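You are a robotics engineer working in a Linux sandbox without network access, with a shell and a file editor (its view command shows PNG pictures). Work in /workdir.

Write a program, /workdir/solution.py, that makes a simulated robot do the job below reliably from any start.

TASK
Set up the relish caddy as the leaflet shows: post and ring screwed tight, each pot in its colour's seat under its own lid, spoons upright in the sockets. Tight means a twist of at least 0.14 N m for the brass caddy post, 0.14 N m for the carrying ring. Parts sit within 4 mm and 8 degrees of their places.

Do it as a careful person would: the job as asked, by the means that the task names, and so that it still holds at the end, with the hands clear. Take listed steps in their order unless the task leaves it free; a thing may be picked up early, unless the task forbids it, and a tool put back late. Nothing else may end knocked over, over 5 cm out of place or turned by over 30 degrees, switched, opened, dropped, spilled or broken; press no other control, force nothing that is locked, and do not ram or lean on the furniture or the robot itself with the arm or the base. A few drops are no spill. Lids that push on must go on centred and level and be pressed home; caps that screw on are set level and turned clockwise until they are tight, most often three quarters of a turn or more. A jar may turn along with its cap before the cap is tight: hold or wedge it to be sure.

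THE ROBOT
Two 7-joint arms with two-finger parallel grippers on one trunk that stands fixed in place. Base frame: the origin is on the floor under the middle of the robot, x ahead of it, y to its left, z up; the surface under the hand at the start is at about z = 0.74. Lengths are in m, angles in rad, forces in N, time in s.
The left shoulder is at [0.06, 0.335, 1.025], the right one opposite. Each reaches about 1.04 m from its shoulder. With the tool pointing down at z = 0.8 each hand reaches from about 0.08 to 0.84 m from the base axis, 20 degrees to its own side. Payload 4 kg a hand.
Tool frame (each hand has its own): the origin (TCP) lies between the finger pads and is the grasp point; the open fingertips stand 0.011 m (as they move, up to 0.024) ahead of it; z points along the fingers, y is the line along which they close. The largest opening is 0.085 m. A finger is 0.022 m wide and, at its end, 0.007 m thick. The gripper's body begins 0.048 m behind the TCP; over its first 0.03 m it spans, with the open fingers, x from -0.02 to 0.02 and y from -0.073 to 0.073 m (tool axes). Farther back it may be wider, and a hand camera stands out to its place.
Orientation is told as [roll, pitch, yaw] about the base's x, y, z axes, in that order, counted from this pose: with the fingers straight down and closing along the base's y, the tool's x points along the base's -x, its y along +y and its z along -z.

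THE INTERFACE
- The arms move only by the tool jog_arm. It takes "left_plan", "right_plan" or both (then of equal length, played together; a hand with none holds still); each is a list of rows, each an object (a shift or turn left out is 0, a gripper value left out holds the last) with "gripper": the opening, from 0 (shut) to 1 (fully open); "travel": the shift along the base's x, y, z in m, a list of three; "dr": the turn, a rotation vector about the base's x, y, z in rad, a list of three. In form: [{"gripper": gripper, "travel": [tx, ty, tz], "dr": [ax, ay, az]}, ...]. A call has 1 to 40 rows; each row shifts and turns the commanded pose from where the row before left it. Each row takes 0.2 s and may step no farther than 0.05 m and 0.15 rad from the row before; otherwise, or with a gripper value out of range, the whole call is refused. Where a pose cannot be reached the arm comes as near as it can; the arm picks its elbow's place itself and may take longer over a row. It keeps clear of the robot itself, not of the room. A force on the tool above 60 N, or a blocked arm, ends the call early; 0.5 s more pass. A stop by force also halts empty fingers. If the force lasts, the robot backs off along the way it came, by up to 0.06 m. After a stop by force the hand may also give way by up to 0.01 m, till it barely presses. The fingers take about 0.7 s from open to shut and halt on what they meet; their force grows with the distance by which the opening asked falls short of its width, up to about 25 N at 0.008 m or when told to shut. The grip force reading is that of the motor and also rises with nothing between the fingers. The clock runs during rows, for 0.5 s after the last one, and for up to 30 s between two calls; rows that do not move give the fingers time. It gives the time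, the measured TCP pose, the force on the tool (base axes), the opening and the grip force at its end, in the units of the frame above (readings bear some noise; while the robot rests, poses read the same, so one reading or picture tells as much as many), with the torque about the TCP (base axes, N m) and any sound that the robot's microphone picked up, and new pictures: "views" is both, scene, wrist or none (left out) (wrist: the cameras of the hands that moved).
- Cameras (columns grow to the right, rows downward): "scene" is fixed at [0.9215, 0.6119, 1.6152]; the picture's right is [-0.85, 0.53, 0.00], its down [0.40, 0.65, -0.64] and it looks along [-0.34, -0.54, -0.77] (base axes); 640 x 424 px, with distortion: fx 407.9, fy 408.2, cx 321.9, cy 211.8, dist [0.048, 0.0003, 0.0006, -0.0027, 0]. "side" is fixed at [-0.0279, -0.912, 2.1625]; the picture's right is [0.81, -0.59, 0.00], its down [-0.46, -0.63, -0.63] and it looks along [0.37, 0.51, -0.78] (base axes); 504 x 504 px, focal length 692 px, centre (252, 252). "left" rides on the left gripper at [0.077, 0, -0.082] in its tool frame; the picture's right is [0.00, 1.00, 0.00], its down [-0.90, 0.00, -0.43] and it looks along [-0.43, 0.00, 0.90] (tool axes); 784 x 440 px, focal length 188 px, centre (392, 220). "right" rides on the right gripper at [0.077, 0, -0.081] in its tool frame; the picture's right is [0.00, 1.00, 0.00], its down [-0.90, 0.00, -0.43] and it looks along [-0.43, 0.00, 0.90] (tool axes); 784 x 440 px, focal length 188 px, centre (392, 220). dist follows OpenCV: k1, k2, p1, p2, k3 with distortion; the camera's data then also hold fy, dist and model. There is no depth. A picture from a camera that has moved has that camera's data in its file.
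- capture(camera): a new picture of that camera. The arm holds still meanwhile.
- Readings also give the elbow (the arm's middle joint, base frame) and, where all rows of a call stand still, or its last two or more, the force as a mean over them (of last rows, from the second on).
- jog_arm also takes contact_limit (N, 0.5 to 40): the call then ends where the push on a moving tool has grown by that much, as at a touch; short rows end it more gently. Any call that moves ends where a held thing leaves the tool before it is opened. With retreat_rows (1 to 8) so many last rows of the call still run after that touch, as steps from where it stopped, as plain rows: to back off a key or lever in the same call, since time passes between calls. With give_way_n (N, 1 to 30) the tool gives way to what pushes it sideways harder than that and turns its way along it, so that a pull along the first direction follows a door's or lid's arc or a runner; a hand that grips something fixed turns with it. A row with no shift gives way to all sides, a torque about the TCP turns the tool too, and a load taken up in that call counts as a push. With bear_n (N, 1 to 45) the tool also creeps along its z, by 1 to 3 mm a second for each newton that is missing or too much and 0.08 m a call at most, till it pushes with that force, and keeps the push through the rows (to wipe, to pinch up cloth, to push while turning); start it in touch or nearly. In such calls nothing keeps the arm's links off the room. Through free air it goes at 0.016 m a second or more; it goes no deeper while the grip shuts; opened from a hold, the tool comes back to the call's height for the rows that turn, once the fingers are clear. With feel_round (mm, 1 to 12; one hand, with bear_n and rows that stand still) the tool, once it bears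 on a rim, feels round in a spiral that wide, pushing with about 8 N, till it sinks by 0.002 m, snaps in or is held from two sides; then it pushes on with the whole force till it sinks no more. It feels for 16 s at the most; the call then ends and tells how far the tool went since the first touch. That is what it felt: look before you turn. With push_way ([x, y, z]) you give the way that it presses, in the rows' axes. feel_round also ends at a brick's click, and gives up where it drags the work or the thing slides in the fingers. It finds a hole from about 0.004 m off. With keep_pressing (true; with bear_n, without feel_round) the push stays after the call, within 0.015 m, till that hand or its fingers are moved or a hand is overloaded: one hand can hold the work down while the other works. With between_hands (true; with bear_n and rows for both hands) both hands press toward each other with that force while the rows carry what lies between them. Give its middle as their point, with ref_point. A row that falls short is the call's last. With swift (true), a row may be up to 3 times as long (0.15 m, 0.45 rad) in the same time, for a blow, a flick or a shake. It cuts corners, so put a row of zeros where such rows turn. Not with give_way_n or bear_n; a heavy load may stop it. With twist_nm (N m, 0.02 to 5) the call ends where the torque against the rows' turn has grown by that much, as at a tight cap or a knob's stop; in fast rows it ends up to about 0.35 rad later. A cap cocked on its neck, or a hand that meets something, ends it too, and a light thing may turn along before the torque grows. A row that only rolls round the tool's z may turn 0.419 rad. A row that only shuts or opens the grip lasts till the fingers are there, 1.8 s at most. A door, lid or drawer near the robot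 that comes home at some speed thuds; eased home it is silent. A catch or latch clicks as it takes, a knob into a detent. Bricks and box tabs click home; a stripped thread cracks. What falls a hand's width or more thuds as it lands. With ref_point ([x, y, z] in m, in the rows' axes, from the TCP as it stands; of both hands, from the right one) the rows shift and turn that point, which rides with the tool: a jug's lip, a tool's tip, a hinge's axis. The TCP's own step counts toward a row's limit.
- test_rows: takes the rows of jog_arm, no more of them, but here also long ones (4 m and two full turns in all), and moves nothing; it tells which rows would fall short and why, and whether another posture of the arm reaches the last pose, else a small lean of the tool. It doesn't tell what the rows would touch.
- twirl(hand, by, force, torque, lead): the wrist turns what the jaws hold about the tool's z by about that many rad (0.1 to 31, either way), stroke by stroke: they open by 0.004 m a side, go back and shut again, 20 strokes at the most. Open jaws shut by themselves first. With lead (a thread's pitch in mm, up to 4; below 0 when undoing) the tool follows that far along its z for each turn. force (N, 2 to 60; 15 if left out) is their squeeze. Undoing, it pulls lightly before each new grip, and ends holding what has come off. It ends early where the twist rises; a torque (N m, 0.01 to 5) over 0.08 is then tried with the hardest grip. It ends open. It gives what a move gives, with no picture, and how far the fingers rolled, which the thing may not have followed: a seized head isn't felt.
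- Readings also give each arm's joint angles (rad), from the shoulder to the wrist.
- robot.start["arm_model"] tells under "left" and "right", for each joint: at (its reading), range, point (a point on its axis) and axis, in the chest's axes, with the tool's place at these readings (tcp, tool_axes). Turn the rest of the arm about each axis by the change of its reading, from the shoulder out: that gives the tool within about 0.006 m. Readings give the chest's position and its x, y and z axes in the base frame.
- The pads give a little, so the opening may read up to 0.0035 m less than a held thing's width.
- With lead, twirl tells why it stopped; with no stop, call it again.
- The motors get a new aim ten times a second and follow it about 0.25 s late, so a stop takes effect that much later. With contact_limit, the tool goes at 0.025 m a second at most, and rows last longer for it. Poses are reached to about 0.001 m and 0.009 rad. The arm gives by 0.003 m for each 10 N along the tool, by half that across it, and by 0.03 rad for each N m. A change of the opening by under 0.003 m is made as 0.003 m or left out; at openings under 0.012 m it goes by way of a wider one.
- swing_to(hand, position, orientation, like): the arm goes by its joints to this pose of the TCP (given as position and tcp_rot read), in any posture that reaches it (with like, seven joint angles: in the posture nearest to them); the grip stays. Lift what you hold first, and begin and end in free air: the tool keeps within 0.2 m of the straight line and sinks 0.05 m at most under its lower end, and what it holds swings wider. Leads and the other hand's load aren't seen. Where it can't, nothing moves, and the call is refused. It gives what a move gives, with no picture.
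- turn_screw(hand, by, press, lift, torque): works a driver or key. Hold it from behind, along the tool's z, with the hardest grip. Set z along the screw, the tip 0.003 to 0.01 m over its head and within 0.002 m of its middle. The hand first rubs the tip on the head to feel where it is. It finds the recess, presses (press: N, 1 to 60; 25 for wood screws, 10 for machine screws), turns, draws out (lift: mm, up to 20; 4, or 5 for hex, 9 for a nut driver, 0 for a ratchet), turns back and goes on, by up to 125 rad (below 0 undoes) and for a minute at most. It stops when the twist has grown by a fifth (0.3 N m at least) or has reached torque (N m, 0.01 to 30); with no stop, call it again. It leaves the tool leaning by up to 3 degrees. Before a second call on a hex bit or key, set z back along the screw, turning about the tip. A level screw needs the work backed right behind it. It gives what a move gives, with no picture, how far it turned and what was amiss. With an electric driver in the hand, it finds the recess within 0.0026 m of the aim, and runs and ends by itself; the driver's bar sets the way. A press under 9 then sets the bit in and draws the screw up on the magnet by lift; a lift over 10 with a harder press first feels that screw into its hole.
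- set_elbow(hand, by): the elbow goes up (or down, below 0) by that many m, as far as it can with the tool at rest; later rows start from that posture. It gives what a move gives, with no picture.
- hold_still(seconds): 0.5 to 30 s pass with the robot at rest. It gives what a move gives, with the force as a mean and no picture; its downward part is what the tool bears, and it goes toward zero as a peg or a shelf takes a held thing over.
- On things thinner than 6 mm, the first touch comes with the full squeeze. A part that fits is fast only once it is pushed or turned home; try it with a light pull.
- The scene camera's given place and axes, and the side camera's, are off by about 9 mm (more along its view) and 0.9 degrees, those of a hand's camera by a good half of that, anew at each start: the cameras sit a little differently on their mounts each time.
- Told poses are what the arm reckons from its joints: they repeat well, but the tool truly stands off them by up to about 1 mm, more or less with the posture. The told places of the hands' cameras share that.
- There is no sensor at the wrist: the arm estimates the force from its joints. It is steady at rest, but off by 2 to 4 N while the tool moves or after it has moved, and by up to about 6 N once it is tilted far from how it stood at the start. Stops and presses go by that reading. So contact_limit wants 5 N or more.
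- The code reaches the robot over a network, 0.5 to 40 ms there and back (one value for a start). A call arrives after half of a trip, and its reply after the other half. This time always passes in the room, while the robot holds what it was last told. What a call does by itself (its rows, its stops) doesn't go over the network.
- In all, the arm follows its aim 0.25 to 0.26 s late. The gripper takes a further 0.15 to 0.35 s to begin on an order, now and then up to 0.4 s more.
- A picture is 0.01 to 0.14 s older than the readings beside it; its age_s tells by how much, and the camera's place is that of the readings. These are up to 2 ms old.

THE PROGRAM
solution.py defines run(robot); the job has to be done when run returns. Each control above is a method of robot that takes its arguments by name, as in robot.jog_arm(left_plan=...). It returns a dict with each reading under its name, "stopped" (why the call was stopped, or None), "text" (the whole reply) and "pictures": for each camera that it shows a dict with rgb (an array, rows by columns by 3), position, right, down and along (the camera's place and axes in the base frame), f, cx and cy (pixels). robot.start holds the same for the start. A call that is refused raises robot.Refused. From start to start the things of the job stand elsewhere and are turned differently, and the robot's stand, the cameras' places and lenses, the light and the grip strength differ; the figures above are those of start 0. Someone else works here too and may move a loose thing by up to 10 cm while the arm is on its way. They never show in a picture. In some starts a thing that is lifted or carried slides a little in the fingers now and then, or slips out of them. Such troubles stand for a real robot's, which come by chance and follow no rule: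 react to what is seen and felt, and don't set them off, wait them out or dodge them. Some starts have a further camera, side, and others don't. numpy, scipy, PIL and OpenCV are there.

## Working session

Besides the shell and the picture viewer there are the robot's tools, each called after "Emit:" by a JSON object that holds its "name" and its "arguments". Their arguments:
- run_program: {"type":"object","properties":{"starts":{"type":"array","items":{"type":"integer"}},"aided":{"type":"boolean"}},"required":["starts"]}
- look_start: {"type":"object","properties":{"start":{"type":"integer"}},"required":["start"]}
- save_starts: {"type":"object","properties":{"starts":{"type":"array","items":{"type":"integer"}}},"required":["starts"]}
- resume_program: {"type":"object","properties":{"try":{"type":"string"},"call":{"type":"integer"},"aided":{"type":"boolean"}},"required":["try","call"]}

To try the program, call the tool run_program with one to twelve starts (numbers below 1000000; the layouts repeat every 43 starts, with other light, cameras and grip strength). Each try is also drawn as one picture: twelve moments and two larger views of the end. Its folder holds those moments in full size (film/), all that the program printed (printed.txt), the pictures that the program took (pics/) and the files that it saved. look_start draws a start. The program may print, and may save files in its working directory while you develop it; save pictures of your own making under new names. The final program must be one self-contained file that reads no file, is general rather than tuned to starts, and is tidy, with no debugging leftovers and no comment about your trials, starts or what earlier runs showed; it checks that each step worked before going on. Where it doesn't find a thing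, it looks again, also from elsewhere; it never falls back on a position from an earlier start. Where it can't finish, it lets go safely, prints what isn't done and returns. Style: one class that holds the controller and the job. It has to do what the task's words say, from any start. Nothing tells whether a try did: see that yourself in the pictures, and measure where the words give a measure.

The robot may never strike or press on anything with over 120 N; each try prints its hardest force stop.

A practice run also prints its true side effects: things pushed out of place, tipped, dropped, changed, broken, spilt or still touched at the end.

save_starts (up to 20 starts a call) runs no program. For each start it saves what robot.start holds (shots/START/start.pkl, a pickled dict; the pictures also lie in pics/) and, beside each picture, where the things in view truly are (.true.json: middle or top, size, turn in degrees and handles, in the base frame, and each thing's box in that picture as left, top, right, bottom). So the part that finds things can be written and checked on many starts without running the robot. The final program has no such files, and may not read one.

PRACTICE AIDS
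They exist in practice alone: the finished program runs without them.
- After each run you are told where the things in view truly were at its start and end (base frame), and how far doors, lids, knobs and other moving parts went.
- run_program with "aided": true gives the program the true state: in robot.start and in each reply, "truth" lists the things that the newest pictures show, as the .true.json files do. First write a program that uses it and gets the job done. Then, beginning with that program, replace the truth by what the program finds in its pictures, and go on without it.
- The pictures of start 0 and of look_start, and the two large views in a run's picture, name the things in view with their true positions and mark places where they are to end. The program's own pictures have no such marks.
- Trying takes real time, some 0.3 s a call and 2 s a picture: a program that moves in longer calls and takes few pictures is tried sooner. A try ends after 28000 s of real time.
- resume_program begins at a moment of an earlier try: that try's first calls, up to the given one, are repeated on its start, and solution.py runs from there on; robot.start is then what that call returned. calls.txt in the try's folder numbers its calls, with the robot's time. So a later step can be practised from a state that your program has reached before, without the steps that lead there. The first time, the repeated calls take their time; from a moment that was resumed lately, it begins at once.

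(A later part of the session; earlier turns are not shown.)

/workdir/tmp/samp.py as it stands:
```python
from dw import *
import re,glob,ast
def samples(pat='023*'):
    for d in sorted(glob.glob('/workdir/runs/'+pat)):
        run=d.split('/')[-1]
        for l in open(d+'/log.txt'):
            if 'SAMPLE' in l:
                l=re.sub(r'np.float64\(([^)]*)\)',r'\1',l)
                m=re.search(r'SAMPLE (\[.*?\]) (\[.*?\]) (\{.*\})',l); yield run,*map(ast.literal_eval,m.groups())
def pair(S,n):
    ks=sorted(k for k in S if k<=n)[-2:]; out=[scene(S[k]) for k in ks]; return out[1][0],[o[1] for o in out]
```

```bash
cd /workdir; sed -n 400,760p tmp/job.py
```

```text
                       for height in ([z] if part.mounted else [TABLE, TRAY])]
            match = max(matches, key=lambda found: found.score.merit)
        else:
            match.p = at_height(match.p, z)
        return self.adopt(part, match, strictness)

    def seek_in_holes(self, views, spoon):
        """Searches the rack and the empty sockets for a spoon."""
        places = [self.rack.p + 1e-3 * x * self.rack.R[:, 0] for x in RACK_HOLES]
        places += [self.place_of(spoon, berth) for berth in self.empty_sockets()]
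        poses = [(place, spin(angle)) for place in places for angle in range(0, 180, 30)]
        spoon.shape = spoon_model(BURIED)
        match = self.best_match(spoon, views, poses, lattice(0.002, 0.001), [0.002, 0.002, 0, 0.04, 0.04, 0.2], 4)
        return match.score.merit > 0 and match.score.share > 0.5 and self.adopt(spoon, match, 1.3)

    def seek_fallen(self, views, part, centre, half):
        """Searches a square for a part that rests in any attitude: in its place, on the table or on other parts."""
        sort, best = part.kind, Record(score=Record(merit=0.0))
        shifts, tiles = tiling(centre, (half, half), 0.003 if sort is TURNTABLE else 0.002)
        slack = [0.01, 0.01, 0.008, 0.2, 0.2, 0.2]
        rests = [(pitch, level) for count in (slice(3), slice(3, None))
                 for level in (0.742, 0.755, 0.768) for pitch in sort.pitches[count]]
        if sort is not SPOON:
            rests.insert(0, (0, TABLE + sort.seat))
        elif self.seek_in_holes(views, part):
            return True
        else:
            part.shape, slack = stray_spoon_model(), [0.01, 0.01, 0.005, 0.1, 0.1, 0.2]
        for pitch, level in rests:
            borne = [tile for tile in tiles if level < TRAY or self.gap(at_height(tile, level)[None]) < 0.045]
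            poses = [(tile + p, R) for p, R in resting_poses(part, pitch, level) for tile in borne]
            match = self.best_match(part, views, poses, shifts, slack, 5, widths=(5, 4, 3, 2, 1.5, 1.5))
            if match.score.merit > best.score.merit and match.score.share > 0.5 and lowest(match) > TABLE - 0.008:
                best = match
            if best.score.merit > (0.48 if sort is SPOON else 0.68):
                break
        return self.adopt(part, best, 0.8 if sort is SPOON else 1.0)

    def survey(self, hand, parts, views):
        """Looks over this hand's side of the table, from more and more places, till the parts are found."""
        centre = 0.62, 0.30 if hand == 'left' else -0.16
        for count, place in enumerate(STATIONS[hand]):
            views.append(self.look_from(hand, [*place, 0.96], attitude(20 if hand == 'left' else -5)))
            if count:
                parts = [part for part in parts if not self.seek(views[-2:], part, centre, (0.21, 0.40))]
                if not parts:
                    return
        raise RuntimeError('could not find: ' + ', '.join(part.name for part in parts))

    def calibrate(self, hand, parts, views):
        """Finds how the camera truly sits on the hand, from views of the same parts at different headings."""
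        mount, seeds = self.mounts[hand], []
        for view in views:
            seeds.append([])
            for part in parts:
                slack = [0.01, 0.01, 0.008, 0.02, 0.02, 0.1 * bool(part.kind.period)]
                seed = self.best_match(part, [view], [(part.p, part.R)], lattice(0.026, 0.002), slack, 1,
                                       widths=(5, 4, 3, 2, 1.5))
                seeds[-1].append(seed if seed.score.merit > 0.45 and seed.score.share > 0.6 else None)
        if sum(any(row) for row in seeds) < len(views) - 1:
            return False
        fit(parts, views, [0.02, 0.02, 0, 0, 0, 0.1], parts, (2, 2, 2, 1.5, 1.5, 1.5),
            mount_slack=[0.006] * 3 + [0.01] * 3, seeds=seeds)
        mount.margin = 7
        return np.median([support(views, part, parts).edges for part in parts]) > 0.45

    def get_to_know(self, hand, parts, hub, poses):
        """Finds this hand's parts and calibrates its camera on them."""
        for _ in range(3):
            self.mounts[hand] = Record(p=MOUNT_PLACE, R=MOUNT_AXES, margin=17)
            views = []
            self.survey(hand, parts, views)
            centre = np.mean([part.p for part in hub], 0)
            views += [self.look_from(hand, centre + offset, attitude(yaw, tilt)) for offset, yaw, tilt in poses]
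            if self.calibrate(hand, parts, views):
                centre = np.mean([part.p for part in hub], 0)
                self.tray_spots[hand] = [centre] + [centre + share * (part.p - centre) for share in (0.5, 0.9) for part in hub]
                return views
        raise RuntimeError(f'the {hand} camera could not be calibrated')

    def find_spoons(self, views):
        """Finds the rack of spoons, which stands behind the pots."""
        rack, centre = self.rack, np.median([pot.p for pot in self.pots], 0)
        for side in (0.0, -0.08, 0.08):
            if self.seek(views, rack, centre[:2] + [0.08, 0], (0.045, 0.09)):
                for spoon, x in zip(self.spoons, RACK_HOLES):
                    spoon.p, spoon.R = rack.p + 1e-3 * x * rack.R[:, 0], rack.R
                rack.shape, rack.done = tray_model(), True
                rack.R = rack.R if (centre - rack.p) @ rack.R[:, 1] < 0 else spin(180) @ rack.R
                return
            views = [self.look_from('right', centre + [0.07, side + y, 0.15], attitude(0, 30)) for y in (-0.06, 0.06)]
        raise RuntimeError('could not find the spoons')

    def find_again(self, part):
        """Finds a part that was moved or has fallen: round where it last was, then farther and farther off."""
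        last = middle(part)
        places = [(part.kind.hand, last, half) for half in ((0.13,) if part.kind is SPOON else (0.11, 0.20))]
        places += [('left' if spot[1] > 0.1 else 'right', spot, 0.13)
                   for spot in sorted(SEARCH_SPOTS, key=lambda spot: np.linalg.norm(spot - last))]
        for hand, centre, half in places:
            self.rest(OTHER[hand])
            part.p = part.p if part.mounted else None
            height = 0.22 if half > 0.15 else 0.13
            views = self.look_over(hand, centre, height, centre[0] > 0.68 and is_far(hand, centre, height))
            if part.mounted or part.kind is FOOT:
                if self.seek(views, part, centre[:2], (half, half)):
                    return
            elif self.seek_fallen(views, part, centre[:2], half):
                plain = part.kind is not SPOON and half < 0.15 and np.linalg.norm((middle(part) - centre)[:2]) < 0.05
                if plain or self.look_closer(hand, part):
                    self.classify(part)
                    return
        raise RuntimeError(f'the {part.name} is lost')

    def look_closer(self, hand, part):
        """Checks a find from right above it, with the camera on either side."""
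        centre, part.p = middle(part), None
        views = self.look_over(hand, centre, 0.12, True) + self.look_over(hand, centre, 0.12)
        return self.seek_fallen(views, part, centre[:2], 0.02)

    def classify(self, part):
        """Notes whether a part that was found sits in its place, stands level on the table or tray, or has fallen."""
        if part.kind is SPOON:
            part.berth = next((berth for berth in self.empty_sockets() if self.in_place(part, berth)), part.berth)
        level = TRAY if part.p[2] > (TABLE + TRAY) / 2 else TABLE
        part.mounted = self.carrier(part).mounted and self.in_place(part, part.berth)
        part.fallen = not part.mounted and (abs(part.p[2] - level) > 0.003 or angle_between(part.R[:, 2], UP) > 5)
        if not part.fallen:
            part.p = self.place_of(part) if part.mounted else at_height(middle(part), level)
            part.R = aligning(part.R[:, 2], UP) @ part.R

    def check_neighbours(self, view, part):
        """Notices loose parts nearby that have been moved."""
        for other in self.known(part):
            loose = not other.mounted and not other.fallen and other.kind not in (SPOON, RACK)
            if loose and np.linalg.norm(other.p - part.p) < 0.2:
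                score = support([view], other, self.known())
                if score.share > 0.7 and score.tint < 0.6:
                    self.seek([view], other, other.p[:2], (0.12, 0.12), 1.2)

    def measure_load(self, hand, views):
        """Measures how the held part sits between the fingers. Gives how far it has slid since the last measure."""
        load, (p, R) = self.load[hand], self.pose(hand)
        part, before = load.part, middle(load.part)
        pivot = p + reach_of_tips(self.opening(hand)) * R[:, 2]
        swings = [turn(np.radians(angle) * R[:, 1]) for angle in (0, -5, 5, -10, 10, -16, 16, -23, 23)]
        poses = [(pivot + swing @ (part.p - pivot), swing @ part.R) for swing in swings]
        slack = [0.003, 0.001, 0.003, 0.004, 0.04, 0.05 * bool(part.kind.period)]
        slides = lattice(0.018, 0.001, R[:, 0], R[:, 2]) - 0.014 * UP
        kept = self.best_match(part, views, poses[:1], np.zeros((1, 3)), slack, 1, about=(p, R))
        slid = self.best_match(part, views, poses, slides, slack, 4, about=(p, R))
        moved = slid.score.merit > max(kept.score.merit + 0.04, part.kind.least)
        self.adopt(part, slid if moved else kept, 0.7)
        load.p, load.R = (part.p - p) @ R, R.T @ part.R
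        return np.linalg.norm(middle(part) - before)

    # Taking and putting down

    def choose_grasp(self, part):
        """The heading and lean at which the hand can take a standing part with room to spare."""
        sort, hand = part.kind, part.kind.hand
        own = bearing(part.R[:, 0])
        if sort is RING:
            yaws = [(own - 30) % 180 + 30]
        elif sort is TURNTABLE:
            yaws = [(own - 15) % 90 + 15]
        elif hand == 'left':
            yaws = [30, 60, 90, 120, 150, 180]
        else:
            yaws = [0, 10, -10, 20, -20, 30, -30, 45, -45, 60, -60, -75, -90]
        options = []
        for tilt in (0, 15, 30) if sort is FOOT else (sort.tilt,):
            for yaw in yaws:
                p, R = grasp_pose(part, yaw, tilt)
                if within_reach(hand, p + 0.02 * UP, R):
                    points = self.swept(hand, [(p + z * UP, R) for z in (0, 0.012, 0.025)], sort.width + sort.play)
                    options.append((min(self.gap(points, part), 0.004), -len(options), yaw, tilt))
        return max(options)[2:] if options and max(options)[0] > 0 else None

    def close_on(self, hand, part, width):
        """Shuts the fingers, and tells whether they hold the part by the expected width."""
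        self.grip(hand, 0)
        if abs(self.opening(hand) - width) > min(0.0035, 0.33 * width):
            return False
        if part.kind is SPOON:
            part.shape = spoon_model()
        p, R = self.pose(hand)
        spot = part.p + part.kind.spot * part.R[:, 2]
        self.load[hand] = Record(part=part, p=(part.p - p) @ R - [0, (spot - p) @ R[:, 1], 0], R=R.T @ part.R)
        part.mounted = False
        return True

    def pick(self, part):
        """Takes hold of a standing part, looking again above it and with the fingers round it."""
        sort, hand = part.kind, part.kind.hand
        hover = UP * (sort.top - sort.spot + sort.depth + 0.022)
        for _ in range(4):
            grasp = self.choose_grasp(part)
            if grasp is None:
                return False
            planned, R = grasp_pose(part, *grasp)
            if not self.travel(hand, planned + hover, R, sort.width + sort.play):
                return False
            view = self.look(hand)
            if not self.track([view], part):
                if sort is SPOON or not self.seek([view], part, part.p[:2], (0.12, 0.12), 1.2):
                    return False
                continue
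            self.check_neighbours(view, part)
            fresh = self.choose_grasp(part)
            if fresh is None or abs(fresh[0] - grasp[0]) > 8:
                continue
            p, R = grasp_pose(part, *fresh)
            if np.linalg.norm(p - planned) > 0.01:
                continue
            self.move(hand, p + hover - 0.01 * UP, R)
            if self.move(hand, p, R, 0.005, contact_limit=9) and self.still_there(part, self.look(hand)):
                if self.close_on(hand, part, sort.width):
                    return True
                self.grip(hand, sort.width + sort.play)
            self.shift(hand, hover, step=0.015)
        return False

    def lift(self, hand):
        """Raises what the hand has taken, and tells whether it stays firm between the fingers."""
        part = self.load[hand].part
        self.shift(hand, 0.03 * UP, step=0.01)
        hidden_by_fingers = part.kind in (RING, SPOON)
        return self.holding(hand) and (hidden_by_fingers or self.measure_load(hand, [self.look(hand)]) < 0.009)

    def release(self, hand, part):
        """Opens the fingers and draws them back along their own line."""
        sort = part.kind
        self.load[hand] = None
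        self.grip(hand, max(sort.width, self.opening(hand)) + sort.play)
        self.shift(hand, -self.aim[hand][1][:, 2] * (sort.top - sort.spot + sort.depth + 0.015), step=0.015)

    def holds(self, part, hand):
        """The ways in which a hand can reach a fallen part. A spoon may be pinched askew: it swings into line."""
        sort, axis, floor = part.kind, part.R[:, 2], max(lowest(part), TABLE)
        leaning = axis[2] > 0.7
        girths = [(*sort.grasp, 1 if sort is RING else None)] if leaning else sort.girths
        yaws = bearing(part.R[:, 0] if leaning else axis) + np.arange(0, 360, 10)
        for (rank, (spot, width, own)), yaw, tilt in product(enumerate(girths), yaws, (0, -15, 15, -30, 30, -45)):
            R = attitude(yaw, tilt)
            closing = R[:, 1] - (R[:, 1] @ axis) * axis if own is None else (R[:, 1] @ part.R[:, own]) * part.R[:, own]
            skew = angle_between(R[:, 1], closing)
            if np.linalg.norm(closing) < (0.75 if sort is SPOON else 0.9) or tilt == 30 and not leaning:
                continue
            if sort is not SPOON:
                R, skew = aligning(R[:, 1], closing) @ R, 0
            p = grasp_point(part, R, spot, width)
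            sunk = floor + 0.001 - (p + hand_points(width) @ R.T)[:, 2].min()
            p, centre = p + max(sunk, 0) * UP, part.p + spot * axis
            if within_reach(hand, p + 0.03 * UP, R):
                swing = aligning(closing, R[:, 1])
                yield Record(hand=hand, p=p, R=R, tilt=tilt, skew=skew, width=width, centre=centre,
                             held=Record(p=centre + swing @ (part.p - centre), R=swing @ part.R),
                             opening=width + (0.010 + 0.0003 * skew if sort is SPOON else min(sort.play, 0.016)),
                             stands=rank == 0 and self.stands_up(part, hand, swing @ axis @ R),
                             grounded=sunk > -0.003 and centre[2] < floor + 0.012)

    def cost_of(self, hold, part):
        """Favours square holds with room to spare that can stand the part up and have not failed before."""
        p, R = hold.p, hold.R
        way_in = [(p - min(back, 0.045) * R[:, 2] + max(back - 0.045, 0) * UP, R) for back in np.arange(13) * 0.0075]
        gap = self.gap(self.swept(hold.hand, way_in, hold.opening), part if part.kind is SPOON else None)
        swung = self.gap(hold.held.p + part.shape.skin @ hold.held.R.T, part) if hold.skew > 5 else 0
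        failures = sum(np.linalg.norm(p - old.p) < 0.015 and np.abs(R - old.R).max() < 0.3 for old in self.failed_holds)
        return (5e4 * max(0.0035 - gap, 0) + 300 * failures + 100 * (not hold.stands) + 50 * (swung < 0)
                + 150 * (hold.hand != part.kind.hand) + 0.3 * abs(hold.tilt) + 0.1 * hold.skew ** 2
                + 1e3 * abs(R[2, 1]) * hold.width + 300 * np.linalg.norm(hold.centre - middle(part)))

    @staticmethod
    def righting_tilt(axis):
        """The lean of the tool that stands a part upright, from the part's axis in the tool's frame."""
        return -np.degrees(np.arctan2(axis[0], -axis[2]))

    def stands_up(self, part, hand, axis):
        """Whether the hand can lean far enough to stand the part up; a lid falls upright from far over."""
        tilt = self.righting_tilt(axis)
        if part.kind is SPOON:
            return hand == SPOON.hand and part.berth.any() and 15 < tilt < 52
        return abs(tilt) < (105 if part.kind is LID else 52)

    def gather(self, part):
        """Takes up a fallen part and puts it down handier than it was; a spoon that can be righted is kept."""
        holds = [hold for hand in SHOULDER for hold in self.holds(part, hand)]
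        if not holds:
            raise RuntimeError(f'the {part.name} is out of reach')
        hold = min(holds, key=lambda option: self.cost_of(option, part))
        hand, back = hold.hand, -0.045 * hold.R[:, 2]
        self.rest(OTHER[hand])
        if not self.travel(hand, hold.p + back, hold.R, hold.opening):
            self.failed_holds.append(hold)
            return
        if self.move(hand, hold.p + back / 4, hold.R, 0.005, contact_limit=8):
            if self.move(hand, hold.p, hold.R, 0.002, contact_limit=6) and hold.grounded:
                self.shift(hand, -0.008 * UP, step=0.002, contact_limit=6)
        error = self.pose(hand)[0] - hold.p
        arrived = np.linalg.norm(error[:2]) < 0.006 and error[2] < 0.005
        if arrived and hold.grounded:
            self.shift(hand, 0.0007 * UP)
        part.p, part.R = hold.held.p, hold.held.R
        if not (arrived and self.close_on(hand, part, hold.width)):
            self.failed_holds.append(hold)
            self.grip(hand, hold.opening)
            self.shift(hand, back, step=0.015)
            return
        part.fallen = False
        self.shift(hand, 0.03 * UP, step=0.01)
        if self.holding(hand) and not (part.kind is SPOON and hold.stands):
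            self.put_down(hand, hold.stands)

    def put_down(self, hand, upright):
        """Sets the held part on a free spot, best on its tray: upright, or lying with its top toward its arm."""
        load, options = self.load[hand], []
        part, axis = load.part, load.R[:, 2]
        tilt = self.righting_tilt(axis)
        if upright:
            tilt = np.clip(tilt, -52, 52)
        else:
            tilt = np.clip(tilt - np.copysign(90, tilt), -50, 20) * (abs(axis[1]) < 0.5)
        spots = self.tray_spots[part.kind.hand] + SPARE_SPOTS
        for spot, yaw in product(spots, range(0, 360, 15)):
            R = attitude(yaw, tilt)
            laid = Record(p=np.zeros(3), R=R @ load.R, shape=part.shape, kind=part.kind)
            p = at_height(spot - middle(laid), TRAY - lowest(laid)) - R @ load.p
            astray = abs(wrap(bearing(-R[:, 2] if upright else R @ axis) - bearing(SHOULDER[part.kind.hand] - spot)))
            if within_reach(hand, p + 0.04 * UP, R) and (upright or astray < 100):
                room = self.gap(at_height(spot, TRAY + 0.02)[None], part) - 0.2 * np.linalg.norm(spot - spots[0])
                gap = self.clearance(hand, [(p, R), (p - 0.04 * R[:, 2], R)], self.opening(hand) + part.kind.play)
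                options.append((min(gap, 0.008) + 0.1 * room - (1e-5 if upright else 1e-4) * astray, -len(options), p, R))
        if not options:
            raise RuntimeError(f'there is no place to put the {part.name} down')
        p, R = max(options)[2:]
        if not self.travel(hand, p + 0.035 * UP, R):
            p, R = self.aim[hand][0] + (TRAY - lowest(part)) * UP, self.aim[hand][1]
        if self.holding(hand):
            self.move(hand, p - 0.008 * UP, R, 0.004, contact_limit=7)
        self.release(hand, part)

    # Setting in

    def carrier(self, part):
        """The part that this one goes on."""
        if part.kind is LID:
            return self.pots[COLOURS.index(part.name.split()[0])]
        return self.foot if part is self.turntable else self.post if part is self.ring else self.turntable

    def place_of(self, part, berth=None):
        """Where the base of a part belongs, by the latest measure of what carries it."""
        base = self.carrier(part)
        offset = base.R @ (part.berth if berth is None else berth) if base is self.turntable else 0
        return at_height(base.p + offset, TABLE + part.kind.seat - PITCH * THREAD_TURNS * part.tight)

    def in_place(self, part, berth, match=None):
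        """Whether the part, or a match for it, stands upright in its place."""
        match = match or part
        error = middle(match, part.kind) - self.place_of(part, berth) - part.kind.top / 2 * UP
        level = angle_between(match.R[:, 2], UP) < (8 if part.kind is SPOON else 5)
```

```bash
cd /workdir; sed -n 760,1080p tmp/job.py
```

```text
        level = angle_between(match.R[:, 2], UP) < (8 if part.kind is SPOON else 5)
        return level and abs(error[2]) < 0.003 and np.linalg.norm(error[:2]) < 0.007

    def carrying_pose(self, hand, base, yaw):
        """The tool's pose at which the held part stands upright with its base at the given point."""
        load, R = self.load[hand], self.aim[hand][1]
        R = aligning(R @ load.R[:, 2], UP) @ R
        R = spin(yaw - yaw_of(hand, R)) @ R
        return base - R @ load.p, R

    def heading_for(self, part):
        """The tool's heading while the part is set in; a threaded part leaves the wrist room to turn clockwise."""
        if part.kind in (POT, LID):
            return self.facing(part.berth)
        return self.front() + 20 if part.kind is SPOON else 40 if part is self.turntable else 290

    def line_up(self, view):
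        """Shifts a view by the little that it differs from the one in which the turntable was measured."""
        view.mount = Record(**vars(view.mount))
        fit([self.turntable], [view], [0] * 6, self.known(), mount_slack=[0.002] * 3 + [0.003] * 3)
        return view

    def measure_place(self, part, own, across):
        """Measures what the part is to go on, and tells whether it was seen."""
        table = self.turntable
        if part is table:
            return self.still_there(self.foot, across)
        if not self.track([own], table) and not self.seek([own, across], table, table.p[:2], (0.12, 0.12)):
            return False
        self.line_up(across)
        if part.kind in (RING, LID):
            self.track([own, across], self.carrier(part), 0.002)
        return True

    def set_in(self, part):
        """Lines the held part up over its place and lowers it. Tells whether it went all the way in."""
        sort, hand = part.kind, part.kind.hand
        for nudge in NUDGES:
            yaw = self.heading_for(part)
            planned, R = self.carrying_pose(hand, self.place_of(part) + (sort.lead + 0.024) * UP, yaw)
            if not (self.travel(hand, planned, R) and self.holding(hand)):
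                return False
            across = self.look_across(OTHER[hand], self.place_of(part) + (0.024 + sort.top / 2) * UP)
            own = self.look(hand)
            if not (self.holding(hand) and self.measure_place(part, own, across)):
                return False
            slid = self.measure_load(hand, [own, across])
            mouth = self.place_of(part) + (sort.lead + 0.004) * UP + spin(yaw) @ [*nudge, 0] * 1e-3
            p, R = self.carrying_pose(hand, mouth, yaw)
            if np.linalg.norm((p - planned)[:2]) > 0.012 or slid > 0.009:
                self.rest(OTHER[hand])
                continue
            if self.move(hand, p, R, 0.005, contact_limit=7):
                for _ in range(3):
                    error = (mouth - part.p) * [1, 1, 0]
                    if np.linalg.norm(error) < 0.0004:
                        break
                    self.shift(hand, 0.6 * error)
                self.shift(hand, -(sort.lead + 0.008) * UP, step=0.003, contact_limit=7)
            if not self.holding(hand):
                return False
            if part.p[2] < TABLE + sort.seat + (0.016 if sort is SPOON else 0.0025):
                part.p, part.mounted = self.place_of(part), True
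                return True
            self.move(hand, at_height(self.aim[hand][0], planned[2]), step=0.01)
        return False

    def sits_right(self, part, views):
        """Tells whether the views show the part in its place. A spoon may lean, and mirrors the colours round it."""
        slack = [0.003, 0.003, 0.003, 0.04, 0.04, 0.2 * bool(part.kind.period)]
        leans = [np.zeros(3)] + [0.06 * way(heading) for heading in range(0, 360, 60) if part.kind is SPOON]
        poses = [(self.place_of(part), turn(lean) @ aligning(part.R[:, 2], UP) @ part.R) for lean in leans]
        match = self.best_match(part, views, poses, lattice(0.002, 0.001), slack, 3)
        self.report(part, match)
        if not match.score.merit:
            return False
        evidence = match.score.edges if part.kind is SPOON else match.score.merit
        return evidence > 0.75 * part.kind.least and self.in_place(part, part.berth, match)

    def look_round(self, point):
        """Views of a point on the caddy from both sides and from above, lined up with each other."""
        views = []
        for hand in 'right', 'left':
            self.rest(OTHER[hand])
            views.append(self.look_across(hand, point + 0.04 * way(130 * SIDE[hand]) + 0.03 * UP))
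        views += self.look_over('left', point, 0.2)
        if not self.track(views[-2:], self.turntable):
            self.find_again(self.turntable)
        self.rest('left')
        return [self.line_up(view) for view in views]

    def confirm(self, part):
        """Checks with both cameras that a released part sits in its place."""
        hand = part.kind.hand
        own = self.look(hand)
        across = self.look_across(OTHER[hand], self.place_of(part) + (0.024 + part.kind.top / 2) * UP)
        self.rest(OTHER[hand])
        self.track([own], self.turntable)
        return self.sits_right(part, [own, self.line_up(across)]) or self.sits_right(part, self.look_round(middle(part)))

    def install(self, part):
        """Tries to bring a part to its place, and finds out where it is if it doesn't get there."""
        hand = part.kind.hand
        part.attempts += 1
        if part.attempts > 10 or part.tight:
            raise RuntimeError(f'the {part.name} does not go into its place')
        if not part.fallen or np.linalg.norm((middle(part) - self.foot.p)[:2]) > 0.16:
            self.make_way(part)
        if part.fallen or self.choose_grasp(part) is None:
            self.gather(part)
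        elif self.pick(part) and not self.lift(hand):
            self.drop_everything()
        if self.holding(hand) and self.set_in(part):
            if part.kind in (POST, RING):
                self.screw(part)
            self.release(hand, part)
            part.done = self.confirm(part)
        if not part.done:
            self.drop_everything()
            part.mounted = False
            self.find_again(part)
            part.done = part.mounted and part.tight == (part.kind in (POST, RING))

    def drop_everything(self):
        """Puts down what a hand still holds, with the other hand out of the way."""
        for hand in SHOULDER:
            if self.holding(hand):
                self.rest(OTHER[hand])
                self.put_down(hand, self.load[hand].part.kind is not SPOON)
            self.load[hand] = None

    # The stand

    def settle_foot(self):
        """Measures the foot from above, and draws it nearer if the ring could not be turned over it."""
        foot = self.foot
        foot.mounted = False
        for _ in range(5):
            tilt = 0 if within_reach('left', at_height(foot.p, 0.86), attitude(40)) else 15
            view = self.look_from('left', at_height(foot.p, 0.86), attitude(40, tilt))
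            if not self.track([view], foot):
                self.find_again(foot)
                continue
            goal = foot.p.copy()
            while not within_reach('left', at_height(goal, 0.955), attitude(40)) and goal[0] > 0.5:
                goal[0] -= 0.002
            if goal[0] == foot.p[0]:
                foot.mounted = foot.done = True
                return
            if self.pick(foot):
                self.shift('left', 0.004 * UP)
                self.shift('left', (goal - foot.p) * [1, 1, 0] - [0.004, 0, 0], step=0.005)
                self.shift('left', -0.007 * UP, step=0.002, contact_limit=12)
                foot.p = at_height(foot.p, TABLE)
                self.release('left', foot)
        raise RuntimeError('the foot could not be set within reach')

    def tight(self):
        """Tries the thread with the twist asked for. The fingers end open."""
        reply = self.robot.twirl(hand='left', by=0.8, force=40, torque=TWIST, lead=1e3 * PITCH)
        self.note('left', reply, True)
        return 'rose to the torque' in reply['text']

    def screw(self, part):
        """Turns the held part down its thread, stroke by stroke, till it is tight."""
        sort, hand, turned = part.kind, 'left', 0.0
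        self.rest('right')
        axis = self.aim[hand][0] + self.aim[hand][1] @ self.load[hand].p
        self.load[hand] = None
        while turned < 360 * (THREAD_TURNS + 3):
            (p, R), yaw = self.aim[hand], yaw_of(hand, self.aim[hand][1])
            stroke = yaw - 50
            if turned < 360 * THREAD_TURNS - 5:
                stroke = min(stroke, 360 * THREAD_TURNS - turned)
            angles = np.linspace(0, stroke, int(stroke / 8.3) + 2)[1:]
            poses = [(axis + spin(-a) @ (p - axis) - UP * PITCH * a / 360, spin(-a) @ R) for a in angles]
            free = self.follow(hand, poses, twist_nm=0.4)
            turned += yaw - yaw_of(hand, self.aim[hand][1])
            axis[2] = TABLE + sort.seat - PITCH * min(turned / 360, THREAD_TURNS)
            part.tight = bool(turned > 360 * THREAD_TURNS - 5 or not free) and self.tight()
            yaw = yaw_of(hand, self.aim[hand][1])
            part.p, part.R = axis.copy(), spin(yaw)
            if part.tight:
                return
            self.grip(hand, 0.056 if sort is RING else 0.038)
            self.move(hand, *grasp_pose(part, 290 - (290 - yaw) % sort.period if sort.period else 290, 0))
            self.grip(hand, 0)
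            if abs(self.opening(hand) - sort.width) > 0.0035:
                break
        self.release(hand, part)
        raise RuntimeError(f'the {part.name} does not get tight')

    # The load

    def front(self):
        """The heading at which the right hand works best on the turntable."""
        return bearing(self.turntable.p - SHOULDER['right']) - 15

    def facing(self, berth):
        """The heading from a place on the turntable toward its middle."""
        return self.front() + wrap(bearing(-self.turntable.R @ berth) - self.front())

    def cage_pose(self, heading, z):
        """The right hand's pose with its fingertips on both sides of the socket that faces the heading."""
        R = attitude((heading + self.front()) / 2, 30)
        socket = at_height(self.turntable.p, z) - SOCKET_RADIUS * way(heading)
        return socket - R[:, 2] * (reach_of_tips(0.018) - 0.004), R

    def empty_sockets(self):
        berths = [SOCKET_RADIUS * way(90 * k) for k in range(4)]
        return [berth for berth in berths if not any(s.mounted and np.allclose(s.berth, berth) for s in self.spoons)]

    def watch_turntable(self):
        """Measures the turntable from the front."""
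        place = at_height(self.turntable.p, 0.885) - 0.075 * way(self.front())
        if not self.track([self.look_from('right', place, attitude(self.front(), 20))], self.turntable):
            self.find_again(self.turntable)

    def present(self, berth, heading, tolerance):
        """Turns the turntable, by an empty socket between the fingers, till a place on it faces the heading."""
        hand, low = 'right', TABLE + 0.043
        for _ in range(6):
            needed = wrap(heading - self.facing(berth))
            if abs(needed) < tolerance:
                return
            front = self.front()
            start = min((self.facing(socket) for socket in self.empty_sockets()),
                        key=lambda a: abs(a + np.clip(needed, -100, 100) / 2 - front))
            end = np.clip(start + needed, front - 55, front + 55)
            if not self.travel(hand, *self.cage_pose(start, low + 0.045), 0.026):
                continue
            if self.move(hand, *self.cage_pose(start, low), 0.005, contact_limit=8):
                self.grip(hand, 0.018)
                arc = np.linspace(start, end, int(abs(end - start) / 6) + 2)[1:]
                self.follow(hand, [self.cage_pose(a, low) for a in arc])
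                self.grip(hand, 0.026)
                moved = Record(p=self.turntable.p, R=spin(end - start) @ self.turntable.R, score=Record(merit=1.0))
                self.adopt(self.turntable, moved)
            self.shift(hand, -0.06 * self.aim[hand][1][:, 2], step=0.015)
            self.watch_turntable()
        raise RuntimeError('the turntable does not turn as it should')

    # The job

    def make_way(self, part):
        """Gets the place of a part ready for it."""
        self.rest(OTHER[part.kind.hand])
        if part is self.turntable:
            self.settle_foot()
        elif part.kind in (POT, LID):
            self.present(part.berth, self.front(), 12)
        elif part.kind is SPOON:
            heading = self.front() + 45
            part.berth = min(self.empty_sockets(), key=lambda berth: (heading + 20 - self.facing(berth)) % 360)
            self.present(part.berth, heading, 10)

    def prepare(self):
        """Finds all the parts and calibrates both hand cameras."""
        for hand in SHOULDER:
            if self.now[f'{hand}_joint angles'][6] < 0:
                self.take_up_posture(hand)
        self.rest('left')
        views = self.get_to_know('right', self.pots + self.lids, self.pots + self.lids, [
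            ([0, 0, 0.145], -170, 0), ([0, 0, 0.145], -85, 0), ([0, 0, 0.145], 0, 0),
            ([0.03, 0, 0.12], 25, 30), ([0.11, -0.06, 0.15], 0, 30), ([0.11, 0.06, 0.15], 0, 30)])
        self.find_spoons(views[-2:])
        self.rest('right')
        self.get_to_know('left', self.parts[:4], [self.turntable], [
            ([0, 0, 0.135], 280, 0), ([0, 0, 0.135], 195, 0), ([0, 0, 0.135], 110, 0), ([0.03, -0.08, 0.145], 25, 0)])

    def assemble(self):
        """Installs what is not yet in place, in the leaflet's order: the nearest first, but fallen spoons last."""
        for group in [self.turntable], [self.post], [self.ring], self.pots, self.lids, self.spoons:
            while not all(part.done for part in group):
                waiting = [part for part in group if not part.done]
                self.install(min(waiting, key=lambda part: (part.kind is SPOON and part.fallen,
                                                            np.linalg.norm(part.p - self.foot.p))))

    def inspect(self):
        """Tells whether the whole load still sits in its place; a lid that does so vouches for its pot."""
        views = self.look_round(at_height(self.turntable.p, 0.84))
        for part in self.spoons + self.lids + self.pots:
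            if part.kind is POT and self.lids[self.pots.index(part)].done:
                continue
            if not (self.sits_right(part, views) or self.sits_right(part, self.look_round(middle(part)))):
                part.mounted = False
                self.find_again(part)
                part.done = part.mounted
        return all(part.done for part in self.parts)

    def let_go(self):
        """Puts down what is held and draws both hands back."""
        for step in self.drop_everything, lambda: self.rest('right'), lambda: self.rest('left'):
            try:
                step()
            except (RuntimeError, self.robot.Refused) as trouble:
                print('Trouble while letting go:', trouble)

    def run(self):
        try:
            self.prepare()
            for _ in range(3):
                self.assemble()
                if self.inspect():
                    break
        except (RuntimeError, self.robot.Refused) as trouble:
            print('Stopped:', trouble)
        self.let_go()
        undone = [part.name for part in self.parts if not part.done]
        print('Not done: ' + ', '.join(undone) if undone else 'The caddy is set up.')


def run(robot):
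    RelishCaddy(robot).run()
```

```bash
cd /workdir; cat tmp/devblock.py; cat tmp/build.py; cat tmp/t32.py; cat tmp/dw.py; cat tmp/dg2.py
```

```text
# ---- practice-only logging ----
import pickle, time, traceback, random
TRUE = {'foot': 'caddy foot', 'turntable': 'caddy turntable', 'post': 'brass caddy post', 'ring': 'carrying ring'}
def tname(n): return TRUE.get(n) or ('relish spoon' if 'spoon' in n else n.replace(' pot', ' relish pot').replace(' lid', ' pot lid'))
def r1(v): return '[' + ' '.join('%.1f' % x for x in v) + ']'
LOG = open('log.txt', 'w')
def log(*a): print(*a, file=LOG, flush=True)
class Spy:
    def __init__(s, robot): s.r = robot; s.start = robot.start; s.Refused = robot.Refused; s.n = 0; s.truth = robot.start.get('truth'); s.pic = None; s.live = None
    def __getattr__(s, k):
        def call(**kw):
            s.n += 1
            out = getattr(s.r, k)(**kw)
            s.live = out.get('truth')
            if k == 'capture': s.truth = out.get('truth'); s.pic = out['pictures'][kw['camera']]
            elif k != 'test_rows':
                t = ' | '.join(l for l in out['text'].split('\n') if l and not l.startswith(('left_', 'right_', 'chest', 'time_s')) and 'joints allow' not in l and 'changed by as much' not in l)
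                if t: log('   |', s.n, k, t[:260])
            return out
        return call
class Dev(RelishCaddy):
    shots = property(lambda s: s.__dict__.setdefault('_f', None) or s.__dict__.update(_f=open('shots.pkl', 'wb')) or s._f)
    def err(s, part):
        T = [t for t in s.robot.truth or [] if t['name'] == tname(part.name) and 'rack' not in part.name]
        if not T or part.p is None: return ''
        c = middle(part)
        t = min(T, key=lambda t: np.linalg.norm(c - t['centre']))
        e = ' err' + r1((c - t['centre']) * 1000)
        tl = np.degrees(np.arccos(np.clip(part.R[2, 2], -1, 1)))
        if t['tilt'] or tl > .5: e += ' tilt %.1f/true %s' % (tl, t['tilt'])
        if part.kind.period and part.kind is not SPOON: e += ' dyaw %.1f' % wrap(bearing(part.R[:, 0]) - t['yaw'], part.kind.period)
        return e
    def say(s, *a): log('%d %.0fs' % (s.robot.n, s.now['time_s']), *a)
    def look(s, hand):
        v = super().look(hand); pic = dict(s.robot.pic); pic['rgb'] = cv2.imencode('.png', pic['rgb'])[1]
        pickle.dump(dict(n=s.robot.n, poses={h: (*s.pose(h), s.opening(h)) for h in SHOULDER}, loads={h: L and (L.part.name, L.p, L.R) for h, L in s.load.items()}, berths=[p.berth for p in s.parts], pic=pic, hand=hand, tcp=v.p, opening=s.opening(hand), mount=dict(vars(s.mounts[hand])), truth=s.robot.truth,
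                            parts=[(p.name, p.p, p.R, p.mounted) for p in s.parts], state=s.state()), s.shots); s.shots.flush()
        return v
    def state(s): return pickle.dumps(([dict({k: v for k, v in vars(p).items() if k not in ('shape', 'kind')}, full=p.kind is SPOON and lowest(Record(shape=p.shape, p=np.zeros(3), R=np.eye(3))) < .01) for p in s.parts], {h: vars(m) for h, m in s.mounts.items()}, s.aim, s.tray_spots))
    def adopt(s, part, match, *a):
        old = part.p; ok = super().adopt(part, match, *a); sc = match.score
        if hasattr(sc, 'edges'):
            d = '' if old is None else ' d%.1f' % (1000 * np.linalg.norm(match.p - old))
            s.say('    ', traceback.extract_stack()[-2].name, part.name, 'ok' if ok else 'NOT', '%.2f/%.2f/%.2f' % (sc.edges, sc.tint, sc.share) + d + s.err(Record(name=part.name, kind=part.kind, p=match.p, R=match.R)))
        elif not ok: s.say('     NOTHING', part.name)
        return ok
    def report(s, part, match):
        sc = match.score
        if not hasattr(sc, 'edges'): return s.say('     NOTHING', part.name)
        s.say('    ', traceback.extract_stack()[-2].name, part.name, '%.2f/%.2f/%.2f' % (sc.edges, sc.tint, sc.share), 'd' + r1(1000 * (middle(match, part.kind) - middle(part))), s.err(Record(name=part.name, kind=part.kind, p=match.p, R=match.R)))
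    states = {}
    def install(s, part):
        s.states[s.robot.n] = s.state(); pickle.dump(s.states, open('states.pkl', 'wb'))
        if UNTIL and UNTIL in part.name: raise RuntimeError('until')
        try: super().install(part)
        except RuntimeError as e:
            if not DROP or part.kind.hand == 'left': raise
            part.mounted = False
            s.skipped = True; print('SKIP', e); s.say('  SKIP', e); s.drop_everything(); part.done = True
            if part.p is None: part.p = np.array([0.3, -0.6, 0.74])
            if part.kind is POT: lid = s.lids[COLOURS.index(part.name.split()[0])]; lid.done = True
    def classify(s, part):
        super().classify(part); s.say('  FOUND', part.name, r1(middle(part) * 1000), 'mounted' if part.mounted else 'fallen' if part.fallen else 'standing', 'cpu', round(time.process_time()))
        s.states[s.robot.n] = s.state(); pickle.dump(s.states, open('states.pkl', 'wb'))
    def calibrate(s, hand, parts, views):
        ok = super().calibrate(hand, parts, views); m = s.mounts[hand]
        s.say('calibrate', hand, ok, r1((m.p - MOUNT_PLACE) * 1000), np.round(np.degrees(rotation_vector(m.R @ MOUNT_AXES.T)), 2), s.err(parts[1])); return ok
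    def cost_of(s, hold, part):
        c = super().cost_of(hold, part); best = s.__dict__.get('best')
        if best is None or best[0] != s.robot.n or c < best[1]: s.best = s.robot.n, c, hold
        return c
    def close_on(s, hand, part, width):
        ok = super().close_on(hand, part, width)
        if part.fallen: h = s.best[2]; s.say('  HOLD cost %.0f skew %.0f stands %s grounded %s spot %.0f' % (s.best[1], h.skew, h.stands, h.grounded, 1e3 * np.linalg.norm(h.centre - part.p)))
        if part.fallen or not ok: s.say('  GRASP', part.name, hand, ok, s.opening(hand), 'yaw %.0f tilt %.0f z %.4f' % (yaw_of(hand, s.aim[hand][1]), -np.degrees(np.arcsin(s.aim[hand][1][2, 0])), s.aim[hand][0][2]))
        return ok
    dropped = set()
    def travel(s, hand, p, R, opening=None):
        L = s.load[hand]
        if L and L.part.name not in s.dropped and any(k in L.part.name for k in DROP):
            s.dropped.add(L.part.name); s.armed = True
        return super().travel(hand, p, R, opening)
    armed = False
    def follow(s, hand, poses, opening=None, **lim):
        if s.armed and len(poses) > 4:
            s.armed = False; rnd = random.Random(str(s.aim['left'][0]) + str(s.robot.n)); k = rnd.randint(1, min(len(poses) - 1, rnd.choice([5, 36, 36]))); rows = []; p, R = s.aim[hand]
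            for q, Q in poses[:k + 2]:
                rows.append({'travel': (q - p).tolist(), 'dr': rotation_vector(Q @ R.T).tolist()}); p, R = q, Q
            rows[max(0, k - 2)]['gripper'] = min(1, (s.opening(hand) + rnd.choice([.005, .02])) / .085)
            s.note(hand, s.robot.jog_arm(**{hand + '_plan': rows}), True); s.say('  INJECT drop', s.load[hand].part.name, r1(middle(s.load[hand].part) * 1000), k, len(poses))
            super().follow(hand, [s.aim[hand]] * 6); super().follow(hand, [s.aim[hand]], 0); return False
        ok = super().follow(hand, poses, opening, **lim); L = s.load[hand]
        if s.now[hand + '_joint angles'][5] < 0.1 and len(poses) > 3: s.say('  q6', hand, s.now[hand + '_joint angles'], 'tilt %.0f' % -np.degrees(np.arcsin(s.aim[hand][1][2, 0])))
        if L and s.robot.live and s.opening(hand) > .002:
            T = [t for t in s.robot.live if t['name'] == tname(L.part.name)]; p, R = s.pose(hand)
            if T:
                t = min(T, key=lambda t: np.linalg.norm(p - t['centre'])); q = (t['centre'] - p) @ R * 1000
                if not hasattr(L, 'q'): L.q = q
                if np.linalg.norm(q - L.q) > 2.5: s.say('  SLID', L.part.name, r1(q - L.q), 'tilt', t['tilt'], 'at', t['centre']); L.q = q
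        fn = [f.name for f in traceback.extract_stack()]
        if 'contact_limit' in lim and ('gather' in fn or 'put_down' in fn): s.say('  touch', 'free' if ok else 'stop', r1((poses[-1][0] - s.pose(hand)[0]) * 1000), 'F', s.now[hand + '_wrist_force'])
        elif 'contact_limit' in lim and (L or not ok) and not (ok and L and L.part.p[2] > TABLE + L.part.kind.seat + .005): s.say('  lower', 'free' if ok else 'stop', L and L.part is not s.foot and r1((L.part.p - s.place_of(L.part)) * 1000), 'F', s.now[hand + '_wrist_force'], 'o', s.opening(hand))
        elif not ok and 'twist_nm' not in lim: s.say('  SHORT', hand, r1((poses[-1][0] - s.pose(hand)[0]) * 1000), s.now[hand + '_joint angles'], 'o', s.opening(hand))
        return ok
    def take_up_posture(s, hand):
        s.say('  RESET', hand, s.now[hand + '_joint angles'], traceback.extract_stack()[-4].name); ok = super().take_up_posture(hand); s.say('  RESET done', ok, s.now[hand + '_joint angles']); return ok
    skipped = False
    def inspect(s): return True if s.skipped else super().inspect()
    def screw(s, part):
        if not QUICK: return super().screw(part)
        s.rest('right'); s.load['left'] = None; part.tight = True; globals()['THREAD_TURNS'] = 0; RING.seat = 0.149
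def _trace(name):
    f = getattr(Dev, name)
    def g(s, *a, **k):
        s.say(name, *[x.name for x in a if hasattr(x, 'name')]); return f(s, *a, **k)
    setattr(Dev, name, g)
for _n in TRACED: _trace(_n)
def restore(job, state):
    parts, mounts, job.aim, job.tray_spots = pickle.loads(state)
    for p, d in zip(job.parts, parts):
        vars(p).update(d)
        if d['full']: p.shape = spoon_model()
        p.attempts = 0
    if job.rack.p is not None: job.rack.shape = tray_model()
    job.mounts = {h: Record(**m) for h, m in mounts.items()}
def run(robot):
    t0 = time.time(); job = Dev(Spy(robot))
    try:
        if STATE:
            restore(job, __import__('base64').b64decode(STATE[1])); job.robot.n = STATE[0]; job.prepare = lambda: None
            job.dropped = {p.name for p in job.parts if p.fallen}
        job.run()
    except Exception: traceback.print_exc(file=__import__('sys').stdout)
    print('real', round(time.time() - t0), 'cpu', round(time.process_time()), 'MB', __import__('resource').getrusage(0).ru_maxrss // 1000)
"""build.py [dev] [drop=pot,lid] [quick] [from=RUNDIR:CALL]"""
import sys
d='/workdir/tmp/'
s=open(d+'vis.py').read().rstrip()+'\n\n\n'+open(d+'job.py').read()
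open(d+'clean.py','w').write(s)
A=dict((a.split('=')+[''])[:2] for a in sys.argv[1:])
if 'dev' in A:
    names=[n for n in 'pick set_in screw find_again present confirm settle_foot gather put_down inspect look_round'.split() if 'def %s('%n in s]
    state=None
    if 'from' in A:
        import pickle,base64
        run,call=A['from'].split(':')
        st=pickle.load(open('/workdir/runs/%s/states.pkl'%run,'rb')); n=max(k for k in st if k<=int(call)); print('resume at call',n)
        state=(n,base64.b64encode(st[n]).decode())
    s+='\nUNTIL=%r'%A.get('until')+'\nSTATE=%r\nTRACED=%r\nDROP=%r\nQUICK=%r'%(state,names,[k for k in A.get('drop','').split(',') if k],'quick' in A)+open(d+'devblock.py').read()
open('/workdir/solution.py','w').write(s)
from samp import *
last=None; lo,hi=map(int,sys.argv[1:3])
for i,(run,ns,lp,T) in enumerate(samples()):
    if not lo<=i<hi: continue
    if run!=last: S=shots(run); last=run
    job,vs=pair(S,ns[3]); part=[s for s in job.spoons if s.p is None][-1]; vs+=pair(S,ns[2])[1]; t0=time.time()
    for s in job.spoons: s.p=None
    ms=[]; ad=job.adopt; job.adopt=lambda p,m,*a:(ms.append(m.score.merit),ad(p,m,*a))[1]
    if not job.seek_fallen(vs,part,np.array(T['centre'][:2])+0.003,0.02): print(i,'none',np.round(ms,2)); continue
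    part.berth=np.array([.084,0,0]); t1=time.time()
    H=[h for hand in SHOULDER for h in job.holds(part,hand)]; c=[job.cost_of(h,part) for h in H]
    if not H: print(i,'no hold'); continue
    h=H[np.argmin(c)]
    print(i,np.round(ms,2),np.round((middle(part)-T['centre'])*1e3),T['centre'][:2],'bowl%.0f'%bearing(part.R[:,2]),'| n',len(H),'cost %.0f'%min(c),h.hand,'yaw%.0f tilt%.0f skew%.0f spot%.0f'%(yaw_of(h.hand,h.R),h.tilt,h.skew,1e3*np.linalg.norm(h.centre-part.p)),'stands'*bool(h.stands),'gr'*bool(h.grounded),'%.0fs %.0fs'%(t1-t0,time.time()-t1),flush=True)
import sys,pickle; sys.path.insert(0,'/workdir/tmp')
from clean import *
from dv import draw,sheet
import time
import dv,clean
for k in('visible_edges','cells'): setattr(dv,k,getattr(clean,k))
class FR: 
    start={'left_position':[0,0,0],'right_position':[0,0,0],'left_tcp_rot':[0,0,0],'right_tcp_rot':[0,0,0]}
TRUE = {'foot': 'caddy foot', 'turntable': 'caddy turntable', 'post': 'brass caddy post', 'ring': 'carrying ring'}
def tname(n): return TRUE.get(n) or ('relish spoon' if 'spoon' in n else n.replace(' pot', ' relish pot').replace(' lid', ' pot lid'))
def shots(run):
    f=open(f'/workdir/runs/{run}/shots.pkl','rb'); out=[]
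    try:
        while True:
            x=pickle.load(f); out+=x if isinstance(x,list) else [x]
    except Exception: return {s['n']:s for s in out}
def scene(s):
    job=RelishCaddy(FR); pic=dict(s['pic']); pic['rgb']=cv2.imdecode(pic['rgb'],1)
    v=make_view(pic,s['tcp'],Record(**s['mount'])); blank_out_fingers(v,v.p,v.R,s['opening'],v.mount.margin); v.rgb=pic['rgb'][:356]; v.truth=s['truth']
    for p,(n,q,R,m) in zip(job.parts,s['parts']):
        p.p,p.R,p.mounted=q,R,m
        if p.kind is SPOON and q is not None and q[2]>0.75: p.shape=spoon_model()
    if job.rack.p is not None: job.rack.shape=tray_model()
    for p,b in zip(job.parts,s.get('berths',())): p.berth=b
    for h,L in s.get('loads',{}).items():
        if L:
            job.load[h]=Record(part=byname(job,L[0]),p=L[1],R=L[2])
            if h!=s['hand']: blank_out_fingers(v,*s['poses'][h],3)
    if 'poses' in s: job.pose=lambda h:s['poses'][h][:2]; job.opening=lambda h:s['poses'][h][2]
    return job,v
def err(v,part,m=None):
    m=m or part; T=[t for t in v.truth if t['name']==tname(part.name)]
    if not T: return None
    c=m.p+m.R[:,2]*part.kind.top/2; t=min(T,key=lambda t:np.linalg.norm(c-t['centre']))
    return np.round(np.r_[(c-t['centre'])*1000,wrap(bearing(m.R[:,0])-t['yaw'],part.kind.period or 360)*bool(part.kind.period)],1)
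def byname(job,n): return [p for p in job.parts if p.name==n][0]
import sys,re
for run in sys.argv[1:]:
    print('==',run)
    for l in open('/workdir/runs/%s/log.txt'%run):
        l=re.sub(r' +',' ',l.rstrip())
        if re.search(r'INJECT|HOLD|FOUND|GRASP|SKIP|SHORT|force|touch stop|seek_fallen.*NOT|NOTHING|RESET|left the tool',l):
            m=re.search(r'touch stop \[([^\]]*)\]',l)
            if m and max(abs(float(x)) for x in m.group(1).split())<9: continue
            l=re.sub(r' F \[.*| cpu \d+| \d+s(?= )','',l); print(l[:120])
        else:
            m=re.search(r'err\[([^\]]*)\]',l)
            if m and max(abs(float(x)) for x in m.group(1).split())>5 and int(l.split()[0])>30 and 'still_there spoon' not in l: print(re.sub(r' \d+s(?= )','',l)[:120])
```

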